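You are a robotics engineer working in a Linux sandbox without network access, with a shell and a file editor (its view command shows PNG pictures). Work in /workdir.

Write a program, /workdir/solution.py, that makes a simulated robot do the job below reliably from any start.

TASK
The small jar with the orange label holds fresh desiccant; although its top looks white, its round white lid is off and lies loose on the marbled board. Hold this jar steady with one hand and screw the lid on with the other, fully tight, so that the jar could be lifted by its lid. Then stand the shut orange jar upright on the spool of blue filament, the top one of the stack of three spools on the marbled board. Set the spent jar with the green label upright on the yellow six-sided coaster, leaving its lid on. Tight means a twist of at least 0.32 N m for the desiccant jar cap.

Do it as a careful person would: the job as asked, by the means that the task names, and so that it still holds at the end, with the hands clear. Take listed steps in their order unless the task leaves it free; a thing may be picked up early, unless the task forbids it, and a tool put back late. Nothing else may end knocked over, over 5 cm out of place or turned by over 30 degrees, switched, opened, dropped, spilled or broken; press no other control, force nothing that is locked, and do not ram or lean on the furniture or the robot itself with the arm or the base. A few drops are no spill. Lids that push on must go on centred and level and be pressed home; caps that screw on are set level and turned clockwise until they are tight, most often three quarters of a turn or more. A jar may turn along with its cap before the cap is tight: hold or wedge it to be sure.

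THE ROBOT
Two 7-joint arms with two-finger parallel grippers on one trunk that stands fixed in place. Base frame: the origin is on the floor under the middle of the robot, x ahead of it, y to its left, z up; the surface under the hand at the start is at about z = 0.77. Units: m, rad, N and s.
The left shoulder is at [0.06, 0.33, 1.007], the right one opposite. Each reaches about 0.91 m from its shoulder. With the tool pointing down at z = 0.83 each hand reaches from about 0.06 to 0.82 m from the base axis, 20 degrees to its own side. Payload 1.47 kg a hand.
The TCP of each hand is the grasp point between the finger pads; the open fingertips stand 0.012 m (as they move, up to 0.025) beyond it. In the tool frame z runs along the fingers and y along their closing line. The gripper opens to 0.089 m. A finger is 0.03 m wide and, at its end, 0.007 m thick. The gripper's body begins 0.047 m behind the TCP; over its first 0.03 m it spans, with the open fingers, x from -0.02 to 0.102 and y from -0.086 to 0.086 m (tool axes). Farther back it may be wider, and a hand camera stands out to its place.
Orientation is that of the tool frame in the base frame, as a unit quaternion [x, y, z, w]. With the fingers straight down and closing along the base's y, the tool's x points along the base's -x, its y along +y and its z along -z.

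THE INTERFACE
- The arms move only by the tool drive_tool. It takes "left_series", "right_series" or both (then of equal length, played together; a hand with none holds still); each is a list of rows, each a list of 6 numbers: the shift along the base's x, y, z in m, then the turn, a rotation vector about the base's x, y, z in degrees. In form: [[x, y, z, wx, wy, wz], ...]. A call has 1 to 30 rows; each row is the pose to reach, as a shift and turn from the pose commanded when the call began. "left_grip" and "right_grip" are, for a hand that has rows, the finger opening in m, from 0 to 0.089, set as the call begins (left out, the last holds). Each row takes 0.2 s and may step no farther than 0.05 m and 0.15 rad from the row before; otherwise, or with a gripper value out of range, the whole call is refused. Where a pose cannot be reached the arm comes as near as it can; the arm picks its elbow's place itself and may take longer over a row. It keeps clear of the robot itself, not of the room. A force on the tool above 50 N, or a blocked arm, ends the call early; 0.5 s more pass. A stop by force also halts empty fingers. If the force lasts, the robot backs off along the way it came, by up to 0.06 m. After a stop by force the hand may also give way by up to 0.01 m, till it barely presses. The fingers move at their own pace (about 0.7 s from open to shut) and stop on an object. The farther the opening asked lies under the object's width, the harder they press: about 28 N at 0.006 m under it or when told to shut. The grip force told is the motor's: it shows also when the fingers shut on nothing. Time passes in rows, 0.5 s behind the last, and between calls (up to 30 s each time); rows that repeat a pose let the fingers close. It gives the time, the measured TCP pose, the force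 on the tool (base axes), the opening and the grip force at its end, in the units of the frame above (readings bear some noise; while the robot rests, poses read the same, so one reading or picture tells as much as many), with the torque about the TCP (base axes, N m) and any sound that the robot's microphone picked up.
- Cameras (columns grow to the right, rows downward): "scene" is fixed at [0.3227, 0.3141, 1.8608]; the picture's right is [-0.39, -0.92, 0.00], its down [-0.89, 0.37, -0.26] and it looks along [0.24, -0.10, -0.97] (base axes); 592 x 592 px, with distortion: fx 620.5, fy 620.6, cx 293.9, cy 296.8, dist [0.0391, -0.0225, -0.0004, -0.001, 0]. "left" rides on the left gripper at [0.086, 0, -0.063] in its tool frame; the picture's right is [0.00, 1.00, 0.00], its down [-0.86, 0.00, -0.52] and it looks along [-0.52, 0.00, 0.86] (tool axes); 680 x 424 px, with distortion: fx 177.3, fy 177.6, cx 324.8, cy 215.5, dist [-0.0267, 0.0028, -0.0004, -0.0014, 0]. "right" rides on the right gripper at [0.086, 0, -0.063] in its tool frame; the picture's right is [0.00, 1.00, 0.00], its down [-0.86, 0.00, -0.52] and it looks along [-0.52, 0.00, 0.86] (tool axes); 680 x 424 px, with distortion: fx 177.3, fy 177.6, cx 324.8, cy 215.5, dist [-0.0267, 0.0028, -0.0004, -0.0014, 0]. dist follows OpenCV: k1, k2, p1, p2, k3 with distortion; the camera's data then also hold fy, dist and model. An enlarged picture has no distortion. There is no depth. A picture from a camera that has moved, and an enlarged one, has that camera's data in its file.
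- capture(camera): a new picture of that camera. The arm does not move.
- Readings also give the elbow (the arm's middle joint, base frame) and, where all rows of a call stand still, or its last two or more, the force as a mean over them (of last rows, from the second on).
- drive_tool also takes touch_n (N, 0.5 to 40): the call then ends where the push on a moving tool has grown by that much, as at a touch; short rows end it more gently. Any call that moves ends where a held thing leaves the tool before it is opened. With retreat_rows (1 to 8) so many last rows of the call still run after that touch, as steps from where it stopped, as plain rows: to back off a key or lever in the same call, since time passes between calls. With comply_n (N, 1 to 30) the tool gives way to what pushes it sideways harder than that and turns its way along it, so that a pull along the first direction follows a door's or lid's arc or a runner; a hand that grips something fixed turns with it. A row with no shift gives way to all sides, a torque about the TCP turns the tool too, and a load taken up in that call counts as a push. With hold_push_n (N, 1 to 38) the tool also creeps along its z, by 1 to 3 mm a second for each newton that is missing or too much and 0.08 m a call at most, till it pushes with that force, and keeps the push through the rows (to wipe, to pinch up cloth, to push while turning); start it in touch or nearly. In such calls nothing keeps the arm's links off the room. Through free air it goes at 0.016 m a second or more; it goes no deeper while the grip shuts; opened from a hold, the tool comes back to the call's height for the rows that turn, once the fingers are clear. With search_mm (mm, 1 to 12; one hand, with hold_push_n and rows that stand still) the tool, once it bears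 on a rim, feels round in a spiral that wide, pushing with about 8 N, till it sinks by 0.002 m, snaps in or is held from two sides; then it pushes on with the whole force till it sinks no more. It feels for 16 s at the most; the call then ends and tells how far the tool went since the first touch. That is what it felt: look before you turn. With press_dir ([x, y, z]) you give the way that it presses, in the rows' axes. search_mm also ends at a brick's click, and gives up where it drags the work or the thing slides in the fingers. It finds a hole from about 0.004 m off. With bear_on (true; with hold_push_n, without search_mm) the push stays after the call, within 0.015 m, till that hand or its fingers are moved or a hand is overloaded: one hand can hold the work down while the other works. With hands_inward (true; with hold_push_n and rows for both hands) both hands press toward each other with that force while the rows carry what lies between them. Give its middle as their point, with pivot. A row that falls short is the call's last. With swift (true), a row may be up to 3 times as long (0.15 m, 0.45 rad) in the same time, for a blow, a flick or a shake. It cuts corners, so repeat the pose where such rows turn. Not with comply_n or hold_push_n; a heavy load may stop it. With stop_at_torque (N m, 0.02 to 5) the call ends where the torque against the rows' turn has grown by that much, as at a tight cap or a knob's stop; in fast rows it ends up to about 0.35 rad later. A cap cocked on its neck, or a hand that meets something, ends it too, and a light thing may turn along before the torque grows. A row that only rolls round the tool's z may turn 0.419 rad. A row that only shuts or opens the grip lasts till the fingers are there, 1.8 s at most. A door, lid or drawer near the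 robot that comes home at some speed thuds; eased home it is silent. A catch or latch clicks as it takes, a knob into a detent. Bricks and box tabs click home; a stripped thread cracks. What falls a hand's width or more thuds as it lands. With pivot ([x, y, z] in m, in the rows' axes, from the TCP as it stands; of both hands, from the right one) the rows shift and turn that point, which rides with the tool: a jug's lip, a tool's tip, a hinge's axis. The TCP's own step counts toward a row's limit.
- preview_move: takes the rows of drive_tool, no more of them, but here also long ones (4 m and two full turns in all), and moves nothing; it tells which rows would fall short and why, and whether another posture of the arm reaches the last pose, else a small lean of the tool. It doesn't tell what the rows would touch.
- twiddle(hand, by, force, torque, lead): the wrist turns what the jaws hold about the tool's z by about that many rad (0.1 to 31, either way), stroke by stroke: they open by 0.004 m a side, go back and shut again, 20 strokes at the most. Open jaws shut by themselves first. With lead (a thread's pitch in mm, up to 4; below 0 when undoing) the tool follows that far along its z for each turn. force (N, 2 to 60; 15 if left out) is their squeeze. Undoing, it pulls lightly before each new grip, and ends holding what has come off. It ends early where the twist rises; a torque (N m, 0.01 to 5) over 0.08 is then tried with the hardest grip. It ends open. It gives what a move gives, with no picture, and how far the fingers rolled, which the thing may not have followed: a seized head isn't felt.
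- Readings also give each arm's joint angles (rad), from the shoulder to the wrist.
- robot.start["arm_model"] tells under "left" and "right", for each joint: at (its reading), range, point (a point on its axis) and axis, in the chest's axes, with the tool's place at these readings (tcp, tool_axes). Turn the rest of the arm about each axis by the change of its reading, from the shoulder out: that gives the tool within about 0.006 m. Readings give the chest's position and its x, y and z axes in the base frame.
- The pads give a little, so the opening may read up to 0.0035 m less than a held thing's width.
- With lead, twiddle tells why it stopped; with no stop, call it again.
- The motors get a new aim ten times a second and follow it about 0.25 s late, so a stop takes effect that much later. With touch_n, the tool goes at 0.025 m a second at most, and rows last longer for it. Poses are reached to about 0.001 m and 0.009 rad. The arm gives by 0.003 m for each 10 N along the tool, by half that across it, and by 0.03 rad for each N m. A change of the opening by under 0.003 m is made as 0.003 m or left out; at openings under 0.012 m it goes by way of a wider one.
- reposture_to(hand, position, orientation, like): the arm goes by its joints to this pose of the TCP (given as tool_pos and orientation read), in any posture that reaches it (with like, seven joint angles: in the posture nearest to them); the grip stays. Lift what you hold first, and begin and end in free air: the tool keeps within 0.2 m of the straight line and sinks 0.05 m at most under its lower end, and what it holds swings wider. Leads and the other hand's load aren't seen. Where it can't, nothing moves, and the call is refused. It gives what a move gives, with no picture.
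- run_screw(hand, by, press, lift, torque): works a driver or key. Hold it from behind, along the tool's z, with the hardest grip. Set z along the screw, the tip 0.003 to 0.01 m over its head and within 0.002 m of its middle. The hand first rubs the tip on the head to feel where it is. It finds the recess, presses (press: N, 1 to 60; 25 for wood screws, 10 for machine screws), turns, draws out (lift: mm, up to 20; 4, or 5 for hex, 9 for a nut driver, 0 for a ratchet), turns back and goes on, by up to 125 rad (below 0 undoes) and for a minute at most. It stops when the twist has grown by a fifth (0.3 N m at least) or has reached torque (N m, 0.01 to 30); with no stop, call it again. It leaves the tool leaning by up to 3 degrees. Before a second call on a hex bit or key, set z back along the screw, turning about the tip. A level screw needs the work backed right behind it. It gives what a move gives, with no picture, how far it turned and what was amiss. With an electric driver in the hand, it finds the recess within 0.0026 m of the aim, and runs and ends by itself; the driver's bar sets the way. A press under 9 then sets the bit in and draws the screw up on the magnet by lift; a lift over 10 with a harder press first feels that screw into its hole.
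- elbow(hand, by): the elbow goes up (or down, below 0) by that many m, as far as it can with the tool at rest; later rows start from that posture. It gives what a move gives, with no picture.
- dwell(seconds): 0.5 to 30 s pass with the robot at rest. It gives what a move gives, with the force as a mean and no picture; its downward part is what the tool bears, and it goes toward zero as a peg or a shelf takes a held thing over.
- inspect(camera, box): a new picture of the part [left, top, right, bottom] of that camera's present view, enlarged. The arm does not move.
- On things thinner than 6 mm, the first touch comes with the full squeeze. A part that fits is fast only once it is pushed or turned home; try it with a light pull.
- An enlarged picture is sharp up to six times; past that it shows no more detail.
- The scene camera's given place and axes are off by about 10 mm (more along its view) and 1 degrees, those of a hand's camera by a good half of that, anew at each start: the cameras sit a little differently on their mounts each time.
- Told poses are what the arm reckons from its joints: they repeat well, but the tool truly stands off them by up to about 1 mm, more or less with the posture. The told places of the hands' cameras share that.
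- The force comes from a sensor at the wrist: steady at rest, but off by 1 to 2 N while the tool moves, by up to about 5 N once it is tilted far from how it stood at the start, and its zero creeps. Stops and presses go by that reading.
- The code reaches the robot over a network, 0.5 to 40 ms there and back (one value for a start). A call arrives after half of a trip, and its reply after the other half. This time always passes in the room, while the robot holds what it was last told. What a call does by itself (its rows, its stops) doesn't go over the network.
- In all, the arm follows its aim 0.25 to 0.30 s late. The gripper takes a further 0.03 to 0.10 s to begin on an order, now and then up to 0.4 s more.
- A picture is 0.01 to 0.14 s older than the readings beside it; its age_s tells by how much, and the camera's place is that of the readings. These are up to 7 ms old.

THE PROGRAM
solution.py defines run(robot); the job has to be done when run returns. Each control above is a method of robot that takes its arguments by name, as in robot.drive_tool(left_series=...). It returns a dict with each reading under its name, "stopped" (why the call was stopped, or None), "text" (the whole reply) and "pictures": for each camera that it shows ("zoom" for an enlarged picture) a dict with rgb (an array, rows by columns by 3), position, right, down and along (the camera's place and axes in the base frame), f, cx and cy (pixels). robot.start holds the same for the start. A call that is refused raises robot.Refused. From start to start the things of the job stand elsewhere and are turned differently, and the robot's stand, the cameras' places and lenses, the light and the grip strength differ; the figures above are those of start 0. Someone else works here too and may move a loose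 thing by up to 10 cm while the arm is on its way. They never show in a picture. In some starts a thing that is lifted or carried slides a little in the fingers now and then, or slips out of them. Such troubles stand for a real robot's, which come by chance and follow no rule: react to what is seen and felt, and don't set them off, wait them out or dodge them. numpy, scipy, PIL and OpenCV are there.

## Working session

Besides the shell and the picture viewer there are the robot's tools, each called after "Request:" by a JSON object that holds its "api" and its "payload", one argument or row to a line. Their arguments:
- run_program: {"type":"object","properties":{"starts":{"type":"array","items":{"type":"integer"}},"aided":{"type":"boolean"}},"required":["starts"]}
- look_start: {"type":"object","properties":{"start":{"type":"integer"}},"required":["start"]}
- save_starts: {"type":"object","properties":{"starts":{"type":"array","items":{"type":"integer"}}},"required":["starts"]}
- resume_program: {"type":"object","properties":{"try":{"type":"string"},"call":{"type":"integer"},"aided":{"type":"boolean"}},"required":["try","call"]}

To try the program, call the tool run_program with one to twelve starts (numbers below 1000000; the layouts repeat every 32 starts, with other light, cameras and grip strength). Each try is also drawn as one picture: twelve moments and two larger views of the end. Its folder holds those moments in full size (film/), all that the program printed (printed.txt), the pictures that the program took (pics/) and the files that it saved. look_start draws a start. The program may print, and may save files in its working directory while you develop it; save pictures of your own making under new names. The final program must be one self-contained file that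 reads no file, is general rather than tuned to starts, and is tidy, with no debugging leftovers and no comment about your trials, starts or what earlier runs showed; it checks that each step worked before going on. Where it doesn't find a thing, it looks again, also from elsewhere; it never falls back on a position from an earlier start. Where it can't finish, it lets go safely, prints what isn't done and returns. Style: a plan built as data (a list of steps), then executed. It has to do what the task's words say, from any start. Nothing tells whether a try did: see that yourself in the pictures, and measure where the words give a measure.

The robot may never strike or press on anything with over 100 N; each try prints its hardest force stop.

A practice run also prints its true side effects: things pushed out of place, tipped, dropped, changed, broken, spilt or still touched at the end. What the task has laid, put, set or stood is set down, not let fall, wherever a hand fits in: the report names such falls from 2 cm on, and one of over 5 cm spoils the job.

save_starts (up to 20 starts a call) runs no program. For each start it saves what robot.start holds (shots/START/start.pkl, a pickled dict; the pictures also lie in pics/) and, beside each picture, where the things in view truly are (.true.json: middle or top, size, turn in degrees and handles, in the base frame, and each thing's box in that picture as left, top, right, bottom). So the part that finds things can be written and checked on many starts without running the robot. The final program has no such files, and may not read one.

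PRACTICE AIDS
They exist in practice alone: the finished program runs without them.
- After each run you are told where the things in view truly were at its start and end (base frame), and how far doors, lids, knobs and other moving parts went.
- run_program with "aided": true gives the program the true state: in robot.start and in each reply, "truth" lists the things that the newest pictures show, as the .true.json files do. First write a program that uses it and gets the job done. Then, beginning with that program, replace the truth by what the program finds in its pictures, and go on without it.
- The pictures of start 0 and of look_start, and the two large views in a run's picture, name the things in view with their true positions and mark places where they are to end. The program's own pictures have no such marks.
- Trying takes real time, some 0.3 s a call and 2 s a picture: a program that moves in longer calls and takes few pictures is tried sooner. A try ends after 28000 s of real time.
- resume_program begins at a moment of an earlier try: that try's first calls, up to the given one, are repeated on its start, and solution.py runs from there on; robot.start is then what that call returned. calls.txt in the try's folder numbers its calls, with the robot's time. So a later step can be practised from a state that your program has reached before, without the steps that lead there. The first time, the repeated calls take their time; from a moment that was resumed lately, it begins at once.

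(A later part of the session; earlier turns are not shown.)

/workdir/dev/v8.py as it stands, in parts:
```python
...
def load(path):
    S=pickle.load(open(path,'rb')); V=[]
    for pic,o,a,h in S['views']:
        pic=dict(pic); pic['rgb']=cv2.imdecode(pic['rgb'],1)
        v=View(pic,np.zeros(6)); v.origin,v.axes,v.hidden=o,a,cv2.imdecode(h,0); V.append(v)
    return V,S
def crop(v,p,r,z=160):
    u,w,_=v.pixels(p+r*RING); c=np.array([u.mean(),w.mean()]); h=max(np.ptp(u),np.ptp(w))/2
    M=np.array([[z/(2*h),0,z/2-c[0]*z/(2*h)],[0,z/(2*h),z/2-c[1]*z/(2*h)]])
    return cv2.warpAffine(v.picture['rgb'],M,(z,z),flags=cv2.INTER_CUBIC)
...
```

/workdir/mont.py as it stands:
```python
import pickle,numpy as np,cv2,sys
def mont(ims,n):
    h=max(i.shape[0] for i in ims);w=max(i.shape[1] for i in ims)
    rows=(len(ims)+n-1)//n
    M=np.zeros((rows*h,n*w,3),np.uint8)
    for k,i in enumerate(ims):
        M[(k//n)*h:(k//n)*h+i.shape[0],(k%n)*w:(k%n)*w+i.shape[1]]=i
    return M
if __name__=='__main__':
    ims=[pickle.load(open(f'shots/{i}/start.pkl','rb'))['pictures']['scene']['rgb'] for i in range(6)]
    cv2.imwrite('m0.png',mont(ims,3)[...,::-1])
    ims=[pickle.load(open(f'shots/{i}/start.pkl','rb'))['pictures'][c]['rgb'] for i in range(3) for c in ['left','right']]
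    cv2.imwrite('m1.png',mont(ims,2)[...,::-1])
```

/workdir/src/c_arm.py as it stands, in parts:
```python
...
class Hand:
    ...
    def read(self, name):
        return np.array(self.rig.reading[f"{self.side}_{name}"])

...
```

Request:
{"api": "run_program", "payload": {
  "starts": [29,28,22,23,17,26],
  "aided": true
}}

```text
start 29: the program crashed; ended at 373 s after 241 calls; force stops 0; side effects: gel tipped; gel was dropped, not set down; picture: runs/018_start29/film.png
truly, at the start (base frame, m): desiccant jar middle [0.378, 0.327, 0.815], turned 113.0 degrees; filament spool middle [0.815, 0.382, 0.951], turned -10.0 degrees; desiccant jar middle [0.5, 0.42, 0.815], turned -90.0 degrees; hexagon coaster middle [0.48, 0.553, 0.789], turned -151.0 degrees; first filament printer head middle [0.646, 0.07, 0.945], slid to 0.0 (shut 0.0, open 0.235); first filament printer feed tube middle [0.697, -0.025, 0.977]; desiccant jar cap middle [0.5, 0.42, 0.842], turned -90.0 degrees; memory stick middle [0.523, 0.03, 0.812], turned 90.0 degrees; first filament printer gantry middle [0.707, 0.029, 0.962], slid to -0.0004 (shut -0.012, open 0.2); first filament printer home button middle [0.494, -0.105, 0.821], slid to -0.0 (shut 0.0, open 0.003); first filament printer extruder lever middle [0.731, 0.065, 1.011], turned to 0.0 degrees (shut 0.0, open 40.0); first filament printer heat button middle [0.494, -0.131, 0.821], slid to -0.0 (shut 0.0, open 0.003); first filament printer first levelling wheel middle [0.62, 0.035, 0.853], turned to 0.0 degrees (shut -90.0, open 90.0); desktop computer power button middle [0.26, 0.776, 0.891], slid to -0.0 (shut 0.0, open 0.003); first filament printer feed button middle [0.494, -0.156, 0.821],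 slid to -0.0 (shut 0.0, open 0.003); first filament printer middle [0.68, -0.012, 1.098], turned -90.0 degrees
truly, at the end (base frame, m): desiccant jar middle [0.735, 0.495, 0.818], turned 58.0 degrees; filament spool middle [0.867, 0.344, 0.951], turned -26.0 degrees; desiccant jar middle [0.48, 0.301, 0.815], turned -161.0 degrees; hexagon coaster middle [0.48, 0.553, 0.789], turned -151.0 degrees; filament spool middle [0.858, 0.347, 0.885], turned -63.0 degrees; desiccant jar cap middle [0.735, 0.495, 0.792], turned 171.0 degrees; filament spool middle [0.854, 0.344, 0.819], turned -102.0 degrees; first filament printer wiring loom middle [0.678, 0.222, 0.857]; first filament printer home button middle [0.494, -0.105, 0.821], slid to -0.0 (shut 0.0, open 0.003); first filament printer heat button middle [0.494, -0.131, 0.821], slid to -0.0 (shut 0.0, open 0.003); first filament printer feed button middle [0.494, -0.156, 0.821], slid to -0.0 (shut 0.0, open 0.003); memory stick middle [0.523, 0.03, 0.812], turned 90.0 degrees; first filament printer print button middle [0.494, -0.182, 0.821], slid to -0.0 (shut 0.0, open 0.003); first filament printer stop button middle [0.494, -0.207, 0.821], slid to -0.0 (shut 0.0, open 0.003); desiccant jar cap middle [0.48, 0.301, 0.842], turned -161.0 degrees; first filament printer file button middle [0.52, -0.21, 0.836], slid to -0.0 (shut 0.0, open 0.003)
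truly, parts that move: first filament printer head slides from 0 (shut) to 235 (open) mm: 0 at the start, 0 to 0 on the way, 0 at the end; first filament printer gantry slides from -12 (shut) to 200 (open) mm: -0.4 at the start, -0.4 to -0.4 on the way, -0.4 at the end; first filament printer home button slides from 0 (shut) to 3 (open) mm: -0 at the start, -0 to -0 on the way, -0 at the end; first filament printer extruder lever turns from 0 (shut) to 40 (open) degrees: 0 at the start, 0 to 0 on the way, 0 at the end; first filament printer heat button slides from 0 (shut) to 3 (open) mm: -0 at the start, -0 to -0 on the way, -0 at the end; first filament printer first levelling wheel turns from -90 (shut) to 90 (open) degrees: 0 at the start, 0 to 0 on the way, 0 at the end; desktop computer power button slides from 0 (shut) to 3 (open) mm: -0 at the start, -0 to -0 on the way, -0 at the end; first filament printer feed button slides from 0 (shut) to 3 (open) mm: -0 at the start, -0 to -0 on the way, -0 at the end
at64(344.0))}
   survey {'orange': ([0.742, 0.497], 0.059), 'green': ([0.48, 0.303], 0.062)}
  -> [('jar', [735, 495, 818], 58.0, 180), ('jar', [480, 301, 815], -161.0, 0), ('ter', [480, 553, 789], -151.0, 0), ('cap', [480, 301, 842], -161.0, 0)]
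x the left hand did not get where it was sent
Traceback (most recent call last):
  File "solution.py", line 1296, in run
    job.take_jar(name,35.0,range(-60,-170,-10))
    ~~~~~~~~~~~~^^^^^^^^^^^^^^^^^^^^^^^^^^^^^^^
  File "solution.py", line 804, in take_jar
    pose = self.hover(name, above, slack=0.012)
  File "solution.py", line 768, in hover
    pose = pose_for(self.scene[name].place)
  File "solution.py", line 801, in above
    self.measure(name, self.best_heading(poses, OPEN, (name,), headings))
    ~~~~~~~~~~~~^^^^^^^^^^^^^^^^^^^^^^^^^^^^^^^^^^^^^^^^^^^^^^^^^^^^^^^^^
  File "solution.py", line 1234, in g
    try: r=f(self,*a,**k)
           ~^^^^^^^^^^^^^
  File "solution.py", line 701, in measure
    self.travel(self.over(thing.place, heading), AJAR)
    ~~~~~~~~~~~^^^^^^^^^^^^^^^^^^^^^^^^^^^^^^^^^^^^^^^
  File "solution.py", line 760, in travel
    self.left.go(b, 0.025 if load else 0.04, None if load else opening)
    ~~~~~~~~~~~~^^^^^^^^^^^^^^^^^^^^^^^^^^^^^^^^^^^^^^^^^^^^^^^^^^^^^^^
  File "solution.py", line 538, in go
    raise Trouble(f"the {self.side} hand did not get where it was sent")
<run_path>.Trouble: the left hand did not get where it was sent

During handling of the above exception, another exception occurred:

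Traceback (most recent call last):
  File "solution.py", line 1310, in run
    print('x',e); job.recover(); until(lambda s: s not in PLAN[:2])
                  ~~~~~~~~~~~^^
  File "solution.py", line 1234, in g
    try: r=f(self,*a,**k)
           ~^^^^^^^^^^^^^
  File "solution.py", line 851, in recover
    self.back_off()
    ~~~~~~~~~~~~~^^
  File "solution.py", line 859, in back_off
    self.left.go(shifted(pose, away * [1, 1, 0] + max(away[2], HOVER + 0.02 - pose.place[2]) * UP), 0.02)
    ~~~~~~~~~~~~^^^^^^^^^^^^^^^^^^^^^^^^^^^^^^^^^^^^^^^^^^^^^^^^^^^^^^^^^^^^^^^^^^^^^^^^^^^^^^^^^^^^^^^^^
  File "solution.py", line 538, in go
    raise Trouble(f"the {self.side} hand did not get where it was sent")
<run_path>.Trouble: the left hand did not get where it was sent

start 28: the program ran to its end; ended at 432 s after 313 calls; force stops 0; side effects: gel tipped; gel was dropped, not set down; gel was dropped, not set down; desiccant jar was let fall 21 cm into its place; picture: runs/018_start28/film.png
truly, at the start (base frame, m): desiccant jar middle [0.352, 0.328, 0.815], turned -44.0 degrees; filament spool middle [0.815, 0.432, 0.951], turned -10.0 degrees; desiccant jar middle [0.5, 0.47, 0.815], turned -90.0 degrees; hexagon coaster middle [0.491, 0.361, 0.789], turned -39.0 degrees; desiccant jar cap middle [0.5, 0.47, 0.842], turned -90.0 degrees; desiccant jar cap middle [0.39, 0.25, 0.792], turned -90.0 degrees; first filament printer head middle [0.646, 0.12, 0.945], slid to 0.0 (shut 0.0, open 0.235); first filament printer home button middle [0.494, -0.055, 0.821], slid to -0.0 (shut 0.0, open 0.003); memory stick middle [0.523, 0.08, 0.812], turned 90.0 degrees; first filament printer heat button middle [0.494, -0.081, 0.821], slid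 to -0.0 (shut 0.0, open 0.003); first filament printer feed tube middle [0.697, 0.025, 0.977]
truly, at the end (base frame, m): desiccant jar middle [0.611, 0.481, 0.815], turned -84.0 degrees; filament spool middle [0.815, 0.432, 0.951], turned -10.0 degrees; desiccant jar middle [0.335, 0.284, 0.814], turned -119.0 degrees; hexagon coaster middle [0.491, 0.361, 0.789], turned -39.0 degrees; first filament printer home button middle [0.494, -0.055, 0.821], slid to -0.0 (shut 0.0, open 0.003); first filament printer heat button middle [0.494, -0.081, 0.821], slid to -0.0 (shut 0.0, open 0.003); first filament printer feed button middle [0.494, -0.106, 0.821], slid to -0.0 (shut 0.0, open 0.003); first filament printer print button middle [0.494, -0.132, 0.821], slid to -0.0 (shut 0.0, open 0.003); first filament printer stop button middle [0.494, -0.157, 0.821], slid to -0.0 (shut 0.0, open 0.003); first filament printer file button middle [0.52, -0.16, 0.836], slid to -0.0 (shut 0.0, open 0.003); memory stick middle [0.523, 0.08, 0.812], turned 90.0 degrees; desiccant jar cap middle [0.611, 0.481, 0.842], turned -31.0 degrees; desiccant jar cap middle [0.357, 0.269, 0.815], turned -119.0 degrees; next key middle [0.18, 0.679, 0.791], slid to -0.0 (shut 0.0, open 0.003); first filament printer second levelling wheel middle [0.62, -0.091, 0.853], turned to 0.0 degrees (shut -90.0, open 90.0); down key middle [0.153, 0.679, 0.791], slid to -0.0 (shut 0.0, open 0.003)
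truly, parts that move: first filament printer head slides from 0 (shut) to 235 (open) mm: 0 at the start, 0 to 0 on the way, 0 at the end; first filament printer home button slides from 0 (shut) to 3 (open) mm: -0 at the start, -0 to -0 on the way, -0 at the end; first filament printer heat button slides from 0 (shut) to 3 (open) mm: -0 at the start, -0 to -0 on the way, -0 at the end; first filament printer feed button slides from 0 (shut) to 3 (open) mm: -0 at the start, -0 to -0 on the way, -0 at the end; first filament printer print button slides from 0 (shut) to 3 (open) mm: -0 at the start, -0 to -0 on the way, -0 at the end; first filament printer stop button slides from 0 (shut) to 3 (open) mm: -0 at the start, -0 to -0 on the way, -0 at the end; first filament printer file button slides from 0 (shut) to 3 (open) mm: -0 at the start, -0 to -0 on the way, -0 at the end; first filament printer second levelling wheel turns from -90 (shut) to 90 (open) degrees: 0 at the start, 0 to 0 on the way, 0 at the end
   survey {'orange': ([0.353, 0.328], 0.059), 'green': ([0.5, 0.47], 0.062)}
the lid is tight after 264 degrees, at 0.55 N m
drop orange [0.631 0.455 0.259]
   survey {'green': ([0.484, 0.471], 0.062), 'orange': ([0.586, 0.546], np.float64(332.0))}
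   survey {'orange': ([0.481, 0.222], 0.062), 'green': ([0.484, 0.471], 0.062)}
  -> [('jar', [480, 223, 815], 79.0, 0), ('jar', [484, 471, 815], -76.0, 0), ('ter', [491, 361, 789], -39.0, 0), ('cap', [480, 223, 842], 131.0, 0), ('cap', [484, 471, 842], -76.0, 0)]
drop green [0.4  0.45 0.1 ]
   survey {'orange': ([0.481, 0.222], 0.062)}
  -> [('jar', [480, 223, 815], 79.0, 0), ('jar', [335, 284, 814], -119.0, 89), ('ter', [491, 361, 789], -39.0, 0), ('cap', [357, 269, 815], -119.0, 89), ('cap', [480, 223, 842], 131.0, 0)]
drop orange [0.587 0.374 0.198]
   survey {'orange': ([0.567, 0.416], 0.062)}
  -> [('jar', [566, 416, 815], 150.0, 0), ('jar', [335, 284, 814], -119.0, 89), ('ter', [491, 361, 789], -39.0, 0), ('cap', [566, 416, 842], -157.0, 0), ('cap', [357, 269, 815], -119.0, 89)]
drop orange [0.635 0.456 0.238]
   survey {'orange': ([0.613, 0.482], 0.062)}
  -> [('jar', [611, 481, 815], -84.0, 0), ('jar', [335, 284, 814], -119.0, 89), ('ter', [491, 361, 789], -39.0, 0), ('cap', [611, 481, 842], -31.0, 0), ('cap', [357, 269, 815], -119.0, 89)]

start 22: the program ran to its end; ended at 883 s after 503 calls; force stops 0; side effects: gel tipped; gel tipped; gel was dropped, not set down; gel/cap was dropped, not set down; picture: runs/018_start22/film.png
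truly, at the start (base frame, m): desiccant jar middle [0.396, 0.282, 0.815], turned 93.0 degrees; filament spool middle [0.865, 0.382, 0.951], turned -10.0 degrees; desiccant jar middle [0.55, 0.42, 0.815], turned -90.0 degrees; hexagon coaster middle [0.468, 0.531, 0.789], turned -25.0 degrees; desiccant jar cap middle [0.55, 0.42, 0.842], turned -90.0 degrees
truly, at the end (base frame, m): desiccant jar middle [0.564, 0.353, 0.814], turned 140.0 degrees; filament spool middle [0.865, 0.382, 0.951], turned -10.0 degrees; desiccant jar middle [0.376, 0.269, 0.814], turned -36.0 degrees; hexagon coaster middle [0.468, 0.531, 0.789], turned -25.0 degrees; desiccant jar cap middle [0.36, 0.248, 0.814], turned -36.0 degrees; desiccant jar cap middle [0.547, 0.333, 0.815], turned 137.0 degrees; first filament printer home button middle [0.544, -0.105, 0.821], slid to -0.0 (shut 0.0, open 0.003); first filament printer heat button middle [0.544, -0.131, 0.821], slid to -0.0 (shut 0.0, open 0.003); first filament printer feed button middle [0.544, -0.156, 0.821], slid to -0.0 (shut 0.0, open 0.003); first filament printer head middle [0.696, 0.07, 0.945], slid to 0.0 (shut 0.0, open 0.235); memory stick middle [0.573, 0.03, 0.812], turned 90.0 degrees; first filament printer print button middle [0.544, -0.182, 0.821], slid to -0.0 (shut 0.0, open 0.003); first filament printer wiring loom middle [0.728, 0.222, 0.857]; first filament printer stop button middle [0.544, -0.207, 0.821], slid to -0.0 (shut 0.0, open 0.003); first filament printer file button middle [0.57, -0.21, 0.836], slid to -0.0 (shut 0.0, open 0.003); first filament printer first levelling wheel middle [0.67, 0.035, 0.853], turned to 0.0 degrees (shut -90.0, open 90.0)
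truly, parts that move: first filament printer home button slides from 0 (shut) to 3 (open) mm: -0 at the start, -0 to -0 on the way, -0 at the end; first filament printer heat button slides from 0 (shut) to 3 (open) mm: -0 at the start, -0 to -0 on the way, -0 at the end; first filament printer feed button slides from 0 (shut) to 3 (open) mm: -0 at the start, -0 to -0 on the way, -0 at the end; first filament printer print button slides from 0 (shut) to 3 (open) mm: -0 at the start, -0 to -0 on the way, -0 at the end; first filament printer stop button slides from 0 (shut) to 3 (open) mm: -0 at the start, -0 to -0 on the way, -0 at the end; first filament printer file button slides from 0 (shut) to 3 (open) mm: -0 at the start, -0 to -0 on the way, -0 at the end; first filament printer first levelling wheel turns from -90 (shut) to 90 (open) degrees: 0 at the start, 0 to 0 on the way, 0 at the end; first filament printer head slides from 0 (shut) to 235 (open) mm: 0 at the start, 0 to 0 on the way, 0 at the end
0))}
   stand up a jar that has fallen over there is no room to take up the orange jar
   survey {'orange': ([0.717, 0.028], np.float64(118.0)), 'green': ([0.374, 0.267], np.float64(56.0))}
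  -> [('jar', [564, 353, 814], 140.0, 89), ('jar', [376, 269, 814], -36.0, 89), ('ter', [468, 531, 789], -25.0, 0), ('cap', [360, 248, 814], -36.0, 89), ('cap', [547, 333, 815], 137.0, 89)]
x there is no room for the hand
   survey {'orange': ([0.708, 0.034], np.float64(274.0)), 'green': ([0.374, 0.268], np.float64(58.0))}
   stand up a jar that has fallen over there is no room to take up the orange jar
   survey {'orange': ([0.707, 0.029], np.float64(126.0)), 'green': ([0.375, 0.267], np.float64(58.0))}
   stand up a jar that has fallen over there is no room to take up the orange jar
   survey {'orange': ([0.719, 0.025], np.float64(118.0)), 'green': ([0.374, 0.268], np.float64(56.0))}
   stand up a jar that has fallen over there is no room to take up the orange jar
   survey {'orange': ([0.723, 0.033], np.float64(126.0)), 'green': ([0.374, 0.268], np.float64(56.0))}
   stand up a jar that has fallen over there is no room to take up the orange jar
   survey {'orange': ([0.707, 0.027], np.float64(122.0)), 'green': ([0.375, 0.268], np.float64(60.0))}
   stand up a jar that has fallen over there is no room to take up the orange jar
   survey {'orange': ([0.703, 0.028], np.float64(118.0)), 'green': ([0.374, 0.267], np.float64(56.0))}
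x there is no room for the hand
   survey {'orange': ([0.718, 0.026], np.float64(118.0)), 'green': ([0.375, 0.266], np.float64(52.0))}
   stand up a jar that has fallen over there is no room to take up the orange jar
   survey {'orange': ([0.714, 0.023], np.float64(124.0)), 'green': ([0.374, 0.267], np.float64(56.0))}
   stand up a jar that has fallen over there is no room to take up the orange jar
   survey {'orange': ([0.721, 0.026], np.float64(120.0)), 'green': ([0.374, 0.268], np.float64(56.0))}
   stand up a jar that has fallen over there is no room to take up the orange jar
   survey {'orange': ([0.719, 0.026], np.float64(118.0)), 'green': ([0.374, 0.268], np.float64(56.0))}
   stand up a jar that has fallen over there is no room to take up the orange jar
   survey {'orange': ([0.718, 0.027], np.float64(118.0)), 'green': ([0.375, 0.267], np.float64(56.0))}
   stand up a jar that has fallen over there is no room to take up the orange jar
   survey {'orange': ([0.718, 0.026], np.float64(118.0)), 'green': ([0.375, 0.267], np.float64(52.0))}

start 23: the program ran to its end; ended at 1038 s after 577 calls; force stops 0; side effects: gel tipped; gel tipped; gel was dropped, not set down; gel was dropped, not set down; picture: runs/018_start23/film.png
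truly, at the start (base frame, m): desiccant jar middle [0.343, 0.409, 0.815], turned -50.0 degrees; filament spool middle [0.815, 0.432, 0.951], turned -10.0 degrees; desiccant jar middle [0.5, 0.47, 0.815], turned -90.0 degrees; hexagon coaster middle [0.391, 0.541, 0.789], turned 74.0 degrees; desiccant jar cap middle [0.5, 0.47, 0.842], turned -90.0 degrees; desiccant jar cap middle [0.39, 0.25, 0.792], turned -90.0 degrees; first filament printer home button middle [0.494, -0.055, 0.821], slid to -0.0 (shut 0.0, open 0.003); first filament printer head middle [0.646, 0.12, 0.945], slid to 0.0 (shut 0.0, open 0.235); first filament printer heat button middle [0.494, -0.081, 0.821], slid to -0.0 (shut 0.0, open 0.003)
truly, at the end (base frame, m): desiccant jar middle [0.684, 0.385, 0.814], turned 32.0 degrees; filament spool middle [0.815, 0.432, 0.951], turned -10.0 degrees; desiccant jar middle [0.404, 0.398, 0.814], turned -99.0 degrees; hexagon coaster middle [0.391, 0.541, 0.789], turned 74.0 degrees; first filament printer head middle [0.646, 0.12, 0.943], slid to -0.0 (shut 0.0, open 0.235); first filament printer home button middle [0.494, -0.055, 0.821], slid to -0.0 (shut 0.0, open 0.003); first filament printer heat button middle [0.494, -0.081, 0.821], slid to -0.0 (shut 0.0, open 0.003); first filament printer feed button middle [0.494, -0.106, 0.821], slid to -0.0 (shut 0.0, open 0.003); desiccant jar cap middle [0.378, 0.4, 0.815], turned -99.0 degrees; first filament printer print button middle [0.494, -0.132, 0.821], slid to -0.0 (shut 0.0, open 0.003); memory stick middle [0.523, 0.08, 0.812], turned 90.0 degrees; first filament printer stop button middle [0.494, -0.157, 0.821], slid to -0.0 (shut 0.0, open 0.003); first filament printer file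 button middle [0.52, -0.16, 0.836], slid to -0.0 (shut 0.0, open 0.003); first filament printer first levelling wheel middle [0.62, 0.085, 0.853], turned to 0.0 degrees (shut -90.0, open 90.0); first filament printer wiring loom middle [0.678, 0.272, 0.856]; first filament printer extruder lever middle [0.731, 0.115, 1.009], turned to 0.0 degrees (shut 0.0, open 40.0)
truly, parts that move: first filament printer home button slides from 0 (shut) to 3 (open) mm: -0 at the start, -0 to -0 on the way, -0 at the end; first filament printer head slides from 0 (shut) to 235 (open) mm: 0 at the start, 0 to 0 on the way, -0 at the end; first filament printer heat button slides from 0 (shut) to 3 (open) mm: -0 at the start, -0 to -0 on the way, -0 at the end; first filament printer feed button slides from 0 (shut) to 3 (open) mm: -0 at the start, -0 to -0 on the way, -0 at the end; first filament printer print button slides from 0 (shut) to 3 (open) mm: -0 at the start, -0 to -0 on the way, -0 at the end; first filament printer stop button slides from 0 (shut) to 3 (open) mm: -0 at the start, -0 to -0 on the way, -0 at the end; first filament printer file button slides from 0 (shut) to 3 (open) mm: -0 at the start, -0 to -0 on the way, -0 at the end; first filament printer second levelling wheel turns from -90 (shut) to 90 (open) degrees: 0 at the start, 0 to 0 on the way, 0 at the end
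[0.403, 0.398], np.float64(-6.0))}
   stand up a jar that has fallen over the left hand met something
   survey {'orange': ([0.689, 0.382], np.float64(124.0)), 'green': ([0.403, 0.398], np.float64(-6.0))}
   stand up a jar that has fallen over the left hand met something
   survey {'orange': ([0.692, 0.383], np.float64(124.0)), 'green': ([0.403, 0.398], np.float64(-4.0))}
  -> [('jar', [684, 385, 814], 32.0, 90), ('jar', [404, 398, 814], -99.0, 89), ('ter', [391, 541, 789], 74.0, 0), ('cap', [378, 400, 815], -99.0, 89)]
x there is no room for the hand
   survey {'orange': ([0.688, 0.382], np.float64(124.0)), 'green': ([0.403, 0.398], np.float64(-6.0))}
   stand up a jar that has fallen over the left hand met something
   survey {'orange': ([0.689, 0.382], np.float64(124.0)), 'green': ([0.403, 0.398], np.float64(354.0))}
   stand up a jar that has fallen over the left hand met something
   survey {'orange': ([0.689, 0.382], np.float64(124.0)), 'green': ([0.403, 0.399], np.float64(-6.0))}
   stand up a jar that has fallen over the left hand met something
   survey {'orange': ([0.689, 0.382], np.float64(124.0)), 'green': ([0.403, 0.398], np.float64(-6.0))}
   stand up a jar that has fallen over the left hand met something
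   survey {'orange': ([0.69, 0.382], np.float64(124.0)), 'green': ([0.403, 0.398], np.float64(354.0))}
   stand up a jar that has fallen over the left hand met something
   survey {'orange': ([0.695, 0.383], np.float64(124.0)), 'green': ([0.403, 0.398], np.float64(-6.0))}
x there is no room for the hand
   survey {'orange': ([0.69, 0.382], np.float64(124.0)), 'green': ([0.403, 0.398], np.float64(354.0))}
   stand up a jar that has fallen over the left hand met something
   survey {'orange': ([0.688, 0.382], np.float64(124.0)), 'green': ([0.403, 0.398], np.float64(354.0))}
   stand up a jar that has fallen over the left hand met something
   survey {'orange': ([0.695, 0.384], np.float64(126.0)), 'green': ([0.403, 0.398], np.float64(354.0))}
   stand up a jar that has fallen over the left hand met something
   survey {'orange': ([0.694, 0.383], np.float64(124.0)), 'green': ([0.404, 0.398], np.float64(-8.0))}
   stand up a jar that has fallen over the left hand met something
   survey {'orange': ([0.693, 0.383], np.float64(124.0)), 'green': ([0.403, 0.398], np.float64(354.0))}
   stand up a jar that has fallen over the left hand met something
   survey {'orange': ([0.687, 0.382], np.float64(124.0)), 'green': ([0.403, 0.398], np.float64(-6.0))}

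start 17: the program ran to its end; ended at 356 s after 204 calls; force stops 0; side effects: gel tipped; gel tipped; gel was dropped, not set down; gel was dropped, not set down; picture: runs/018_start17/film.png
truly, at the start (base frame, m): desiccant jar middle [0.373, 0.365, 0.815], turned 18.0 degrees; filament spool middle [0.815, 0.382, 0.951], turned -10.0 degrees; desiccant jar middle [0.5, 0.42, 0.815], turned -90.0 degrees; hexagon coaster middle [0.396, 0.551, 0.789], turned -60.0 degrees; desiccant jar cap middle [0.5, 0.42, 0.842], turned -90.0 degrees; first filament printer head middle [0.646, 0.07, 0.945], slid to 0.0 (shut 0.0, open 0.235); memory stick middle [0.523, 0.03, 0.812], turned 90.0 degrees; first filament printer home button middle [0.494, -0.105, 0.821], slid to -0.0 (shut 0.0, open 0.003); desiccant jar cap middle [0.39, 0.2, 0.792], turned -90.0 degrees; first filament printer feed tube middle [0.697, -0.025, 0.977]; first filament printer heat button middle [0.494, -0.131, 0.821], slid to -0.0 (shut 0.0, open 0.003)
truly, at the end (base frame, m): desiccant jar middle [0.581, 0.337, 0.814], turned -160.0 degrees; filament spool middle [0.815, 0.382, 0.951], turned -10.0 degrees; desiccant jar middle [0.557, 0.263, 0.814], turned -104.0 degrees; hexagon coaster middle [0.396, 0.551, 0.789], turned -60.0 degrees; memory stick middle [0.523, 0.03, 0.812], turned 90.0 degrees; next key middle [0.18, 0.629, 0.791], slid to -0.0 (shut 0.0, open 0.003); desktop computer power button middle [0.26, 0.776, 0.891], slid to -0.0 (shut 0.0, open 0.003); down key middle [0.153, 0.629, 0.791], slid to -0.0 (shut 0.0, open 0.003); save key middle [0.18, 0.667, 0.791], slid to -0.0 (shut 0.0, open 0.003); up key middle [0.153, 0.648, 0.791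], slid to -0.0 (shut 0.0, open 0.003); lock key middle [0.18, 0.686, 0.791], slid to -0.0 (shut 0.0, open 0.003); paste key middle [0.153, 0.667, 0.791], slid to -0.0 (shut 0.0, open 0.003); back key middle [0.127, 0.629, 0.791], slid to -0.0 (shut 0.0, open 0.003); first filament printer first levelling wheel middle [0.62, 0.035, 0.853], turned to 0.0 degrees (shut -90.0, open 90.0); desiccant jar cap middle [0.531, 0.267, 0.815], turned -104.0 degrees; first filament printer head middle [0.646, 0.07, 0.945], slid to 0.0 (shut 0.0, open 0.235)
truly, parts that move: first filament printer head slides from 0 (shut) to 235 (open) mm: 0 at the start, 0 to 0 on the way, 0 at the end; first filament printer home button slides from 0 (shut) to 3 (open) mm: -0 at the start, -0 to -0 on the way, -0 at the end; first filament printer heat button slides from 0 (shut) to 3 (open) mm: -0 at the start, -0 to -0 on the way, -0 at the end; first filament printer feed button slides from 0 (shut) to 3 (open) mm: -0 at the start, -0 to -0 on the way, -0 at the end; first filament printer print button slides from 0 (shut) to 3 (open) mm: -0 at the start, -0 to -0 on the way, -0 at the end; first filament printer stop button slides from 0 (shut) to 3 (open) mm: -0 at the start, -0 to -0 on the way, -0 at the end; first filament printer file button slides from 0 (shut) to 3 (open) mm: -0 at the start, -0 to -0 on the way, -0 at the end; first filament printer first levelling wheel turns from -90 (shut) to 90 (open) degrees: 0 at the start, 0 to 0 on the way, 0 at the end
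   survey {'orange': ([0.374, 0.365], 0.059), 'green': ([0.5, 0.419], 0.062)}
the lid is tight after 264 degrees, at 0.56 N m
drop orange [0.63  0.41  0.259]
   survey {'green': ([0.5, 0.419], 0.062)}
  -> [('jar', [581, 337, 814], -160.0, 89), ('jar', [500, 420, 815], -90.0, 0), ('ter', [396, 551, 789], -60.0, 0), ('cap', [500, 420, 842], -90.0, 0)]
drop green [0.58 0.25 0.1 ]
   survey {}
  -> [('jar', [581, 337, 814], -160.0, 89), ('jar', [557, 263, 814], -104.0, 89), ('ter', [396, 551, 789], -60.0, 0)]
x the orange jar is not to be seen
   survey {}
x the orange jar is not to be seen
   survey {}

start 26: the program ran to its end; ended at 364 s after 222 calls; force stops 0; side effects: gel tipped; gel tipped; gel was dropped, not set down; picture: runs/018_start26/film.png
truly, at the start (base frame, m): desiccant jar middle [0.478, 0.315, 0.815], turned -38.0 degrees; filament spool middle [0.815, 0.382, 0.951], turned -10.0 degrees; desiccant jar middle [0.5, 0.42, 0.815], turned -90.0 degrees; hexagon coaster middle [0.585, 0.325, 0.789], turned -80.0 degrees; first filament printer head middle [0.646, 0.07, 0.945], slid to 0.0 (shut 0.0, open 0.235); memory stick middle [0.523, 0.03, 0.812], turned 90.0 degrees; first filament printer feed tube middle [0.697, -0.025, 0.977]; first filament printer home button middle [0.494, -0.105, 0.821], slid to -0.0 (shut 0.0, open 0.003); first filament printer heat button middle [0.494, -0.131, 0.821], slid to -0.0 (shut 0.0, open 0.003); first filament printer gantry middle [0.707, 0.029, 0.962], slid to -0.0004 (shut -0.012, open 0.2); first filament printer first levelling wheel middle [0.62, 0.035, 0.853], turned to 0.0 degrees (shut -90.0, open 90.0); first filament printer extruder lever middle [0.731, 0.065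, 1.011], turned to 0.0 degrees (shut 0.0, open 40.0); first filament printer feed button middle [0.494, -0.156, 0.821], slid to -0.0 (shut 0.0, open 0.003); desiccant jar cap middle [0.5, 0.42, 0.842], turned -90.0 degrees; first filament printer middle [0.68, -0.012, 1.098], turned -90.0 degrees; first filament printer print button middle [0.494, -0.182, 0.821], slid to -0.0 (shut 0.0, open 0.003)
truly, at the end (base frame, m): desiccant jar middle [0.653, 0.48, 0.814], turned 177.0 degrees; filament spool middle [0.815, 0.382, 0.951], turned -10.0 degrees; desiccant jar middle [0.516, 0.546, 0.814], turned -160.0 degrees; hexagon coaster middle [0.591, 0.334, 0.789], turned -80.0 degrees; desiccant jar cap middle [0.523, 0.52, 0.815], turned -160.0 degrees; first filament printer home button middle [0.494, -0.105, 0.821], slid to -0.0 (shut 0.0, open 0.003); first filament printer heat button middle [0.494, -0.131, 0.821], slid to -0.0 (shut 0.0, open 0.003); first filament printer feed button middle [0.494, -0.156, 0.821], slid to -0.0 (shut 0.0, open 0.003); memory stick middle [0.523, 0.03, 0.812], turned 90.0 degrees; first filament printer print button middle [0.494, -0.182, 0.821], slid to -0.0 (shut 0.0, open 0.003); next key middle [0.18, 0.629, 0.791], slid to -0.0 (shut 0.0, open 0.003); first filament printer stop button middle [0.494, -0.207, 0.821], slid to -0.0 (shut 0.0, open 0.003); first filament printer file button middle [0.52, -0.21, 0.836], slid to -0.0 (shut 0.0, open 0.003); down key middle [0.153, 0.629, 0.791], slid to -0.0 (shut 0.0, open 0.003); save key middle [0.18, 0.667, 0.791], slid to -0.0 (shut 0.0, open 0.003); up key middle [0.153, 0.648, 0.791], slid to -0.0 (shut 0.0, open 0.003)
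truly, parts that move: first filament printer head slides from 0 (shut) to 235 (open) mm: 0 at the start, 0 to 0 on the way, 0 at the end; first filament printer home button slides from 0 (shut) to 3 (open) mm: -0 at the start, -0 to -0 on the way, -0 at the end; first filament printer heat button slides from 0 (shut) to 3 (open) mm: -0 at the start, -0 to -0 on the way, -0 at the end; first filament printer gantry slides from -12 (shut) to 200 (open) mm: -0.4 at the start, -0.4 to -0.4 on the way, -0.4 at the end; first filament printer first levelling wheel turns from -90 (shut) to 90 (open) degrees: 0 at the start, 0 to 0 on the way, 0 at the end; first filament printer extruder lever turns from 0 (shut) to 40 (open) degrees: 0 at the start, 0 to 0 on the way, 0 at the end; first filament printer feed button slides from 0 (shut) to 3 (open) mm: -0 at the start, -0 to -0 on the way, -0 at the end; first filament printer print button slides from 0 (shut) to 3 (open) mm: -0 at the start, -0 to -0 on the way, -0 at the end
   survey {'orange': ([0.48, 0.316], 0.059), 'green': ([0.502, 0.421], 0.062)}
the lid is tight after 263 degrees, at 0.55 N m
drop orange [0.598 0.38  0.216]
   survey {'green': ([0.501, 0.421], 0.062)}
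  -> [('jar', [653, 480, 814], 177.0, 89), ('jar', [500, 420, 815], -90.0, 0), ('ter', [591, 334, 789], -80.0, 0), ('cap', [500, 420, 842], -90.0, 0)]
drop green [0.52 0.55 0.1 ]
   survey {}
  -> [('jar', [653, 480, 814], 177.0, 89), ('jar', [516, 546, 814], -160.0, 89), ('ter', [591, 334, 789], -80.0, 0), ('cap', [523, 520, 815], -160.0, 89)]
x the orange jar is not to be seen
   survey {}
x the orange jar is not to be seen
   survey {}
```

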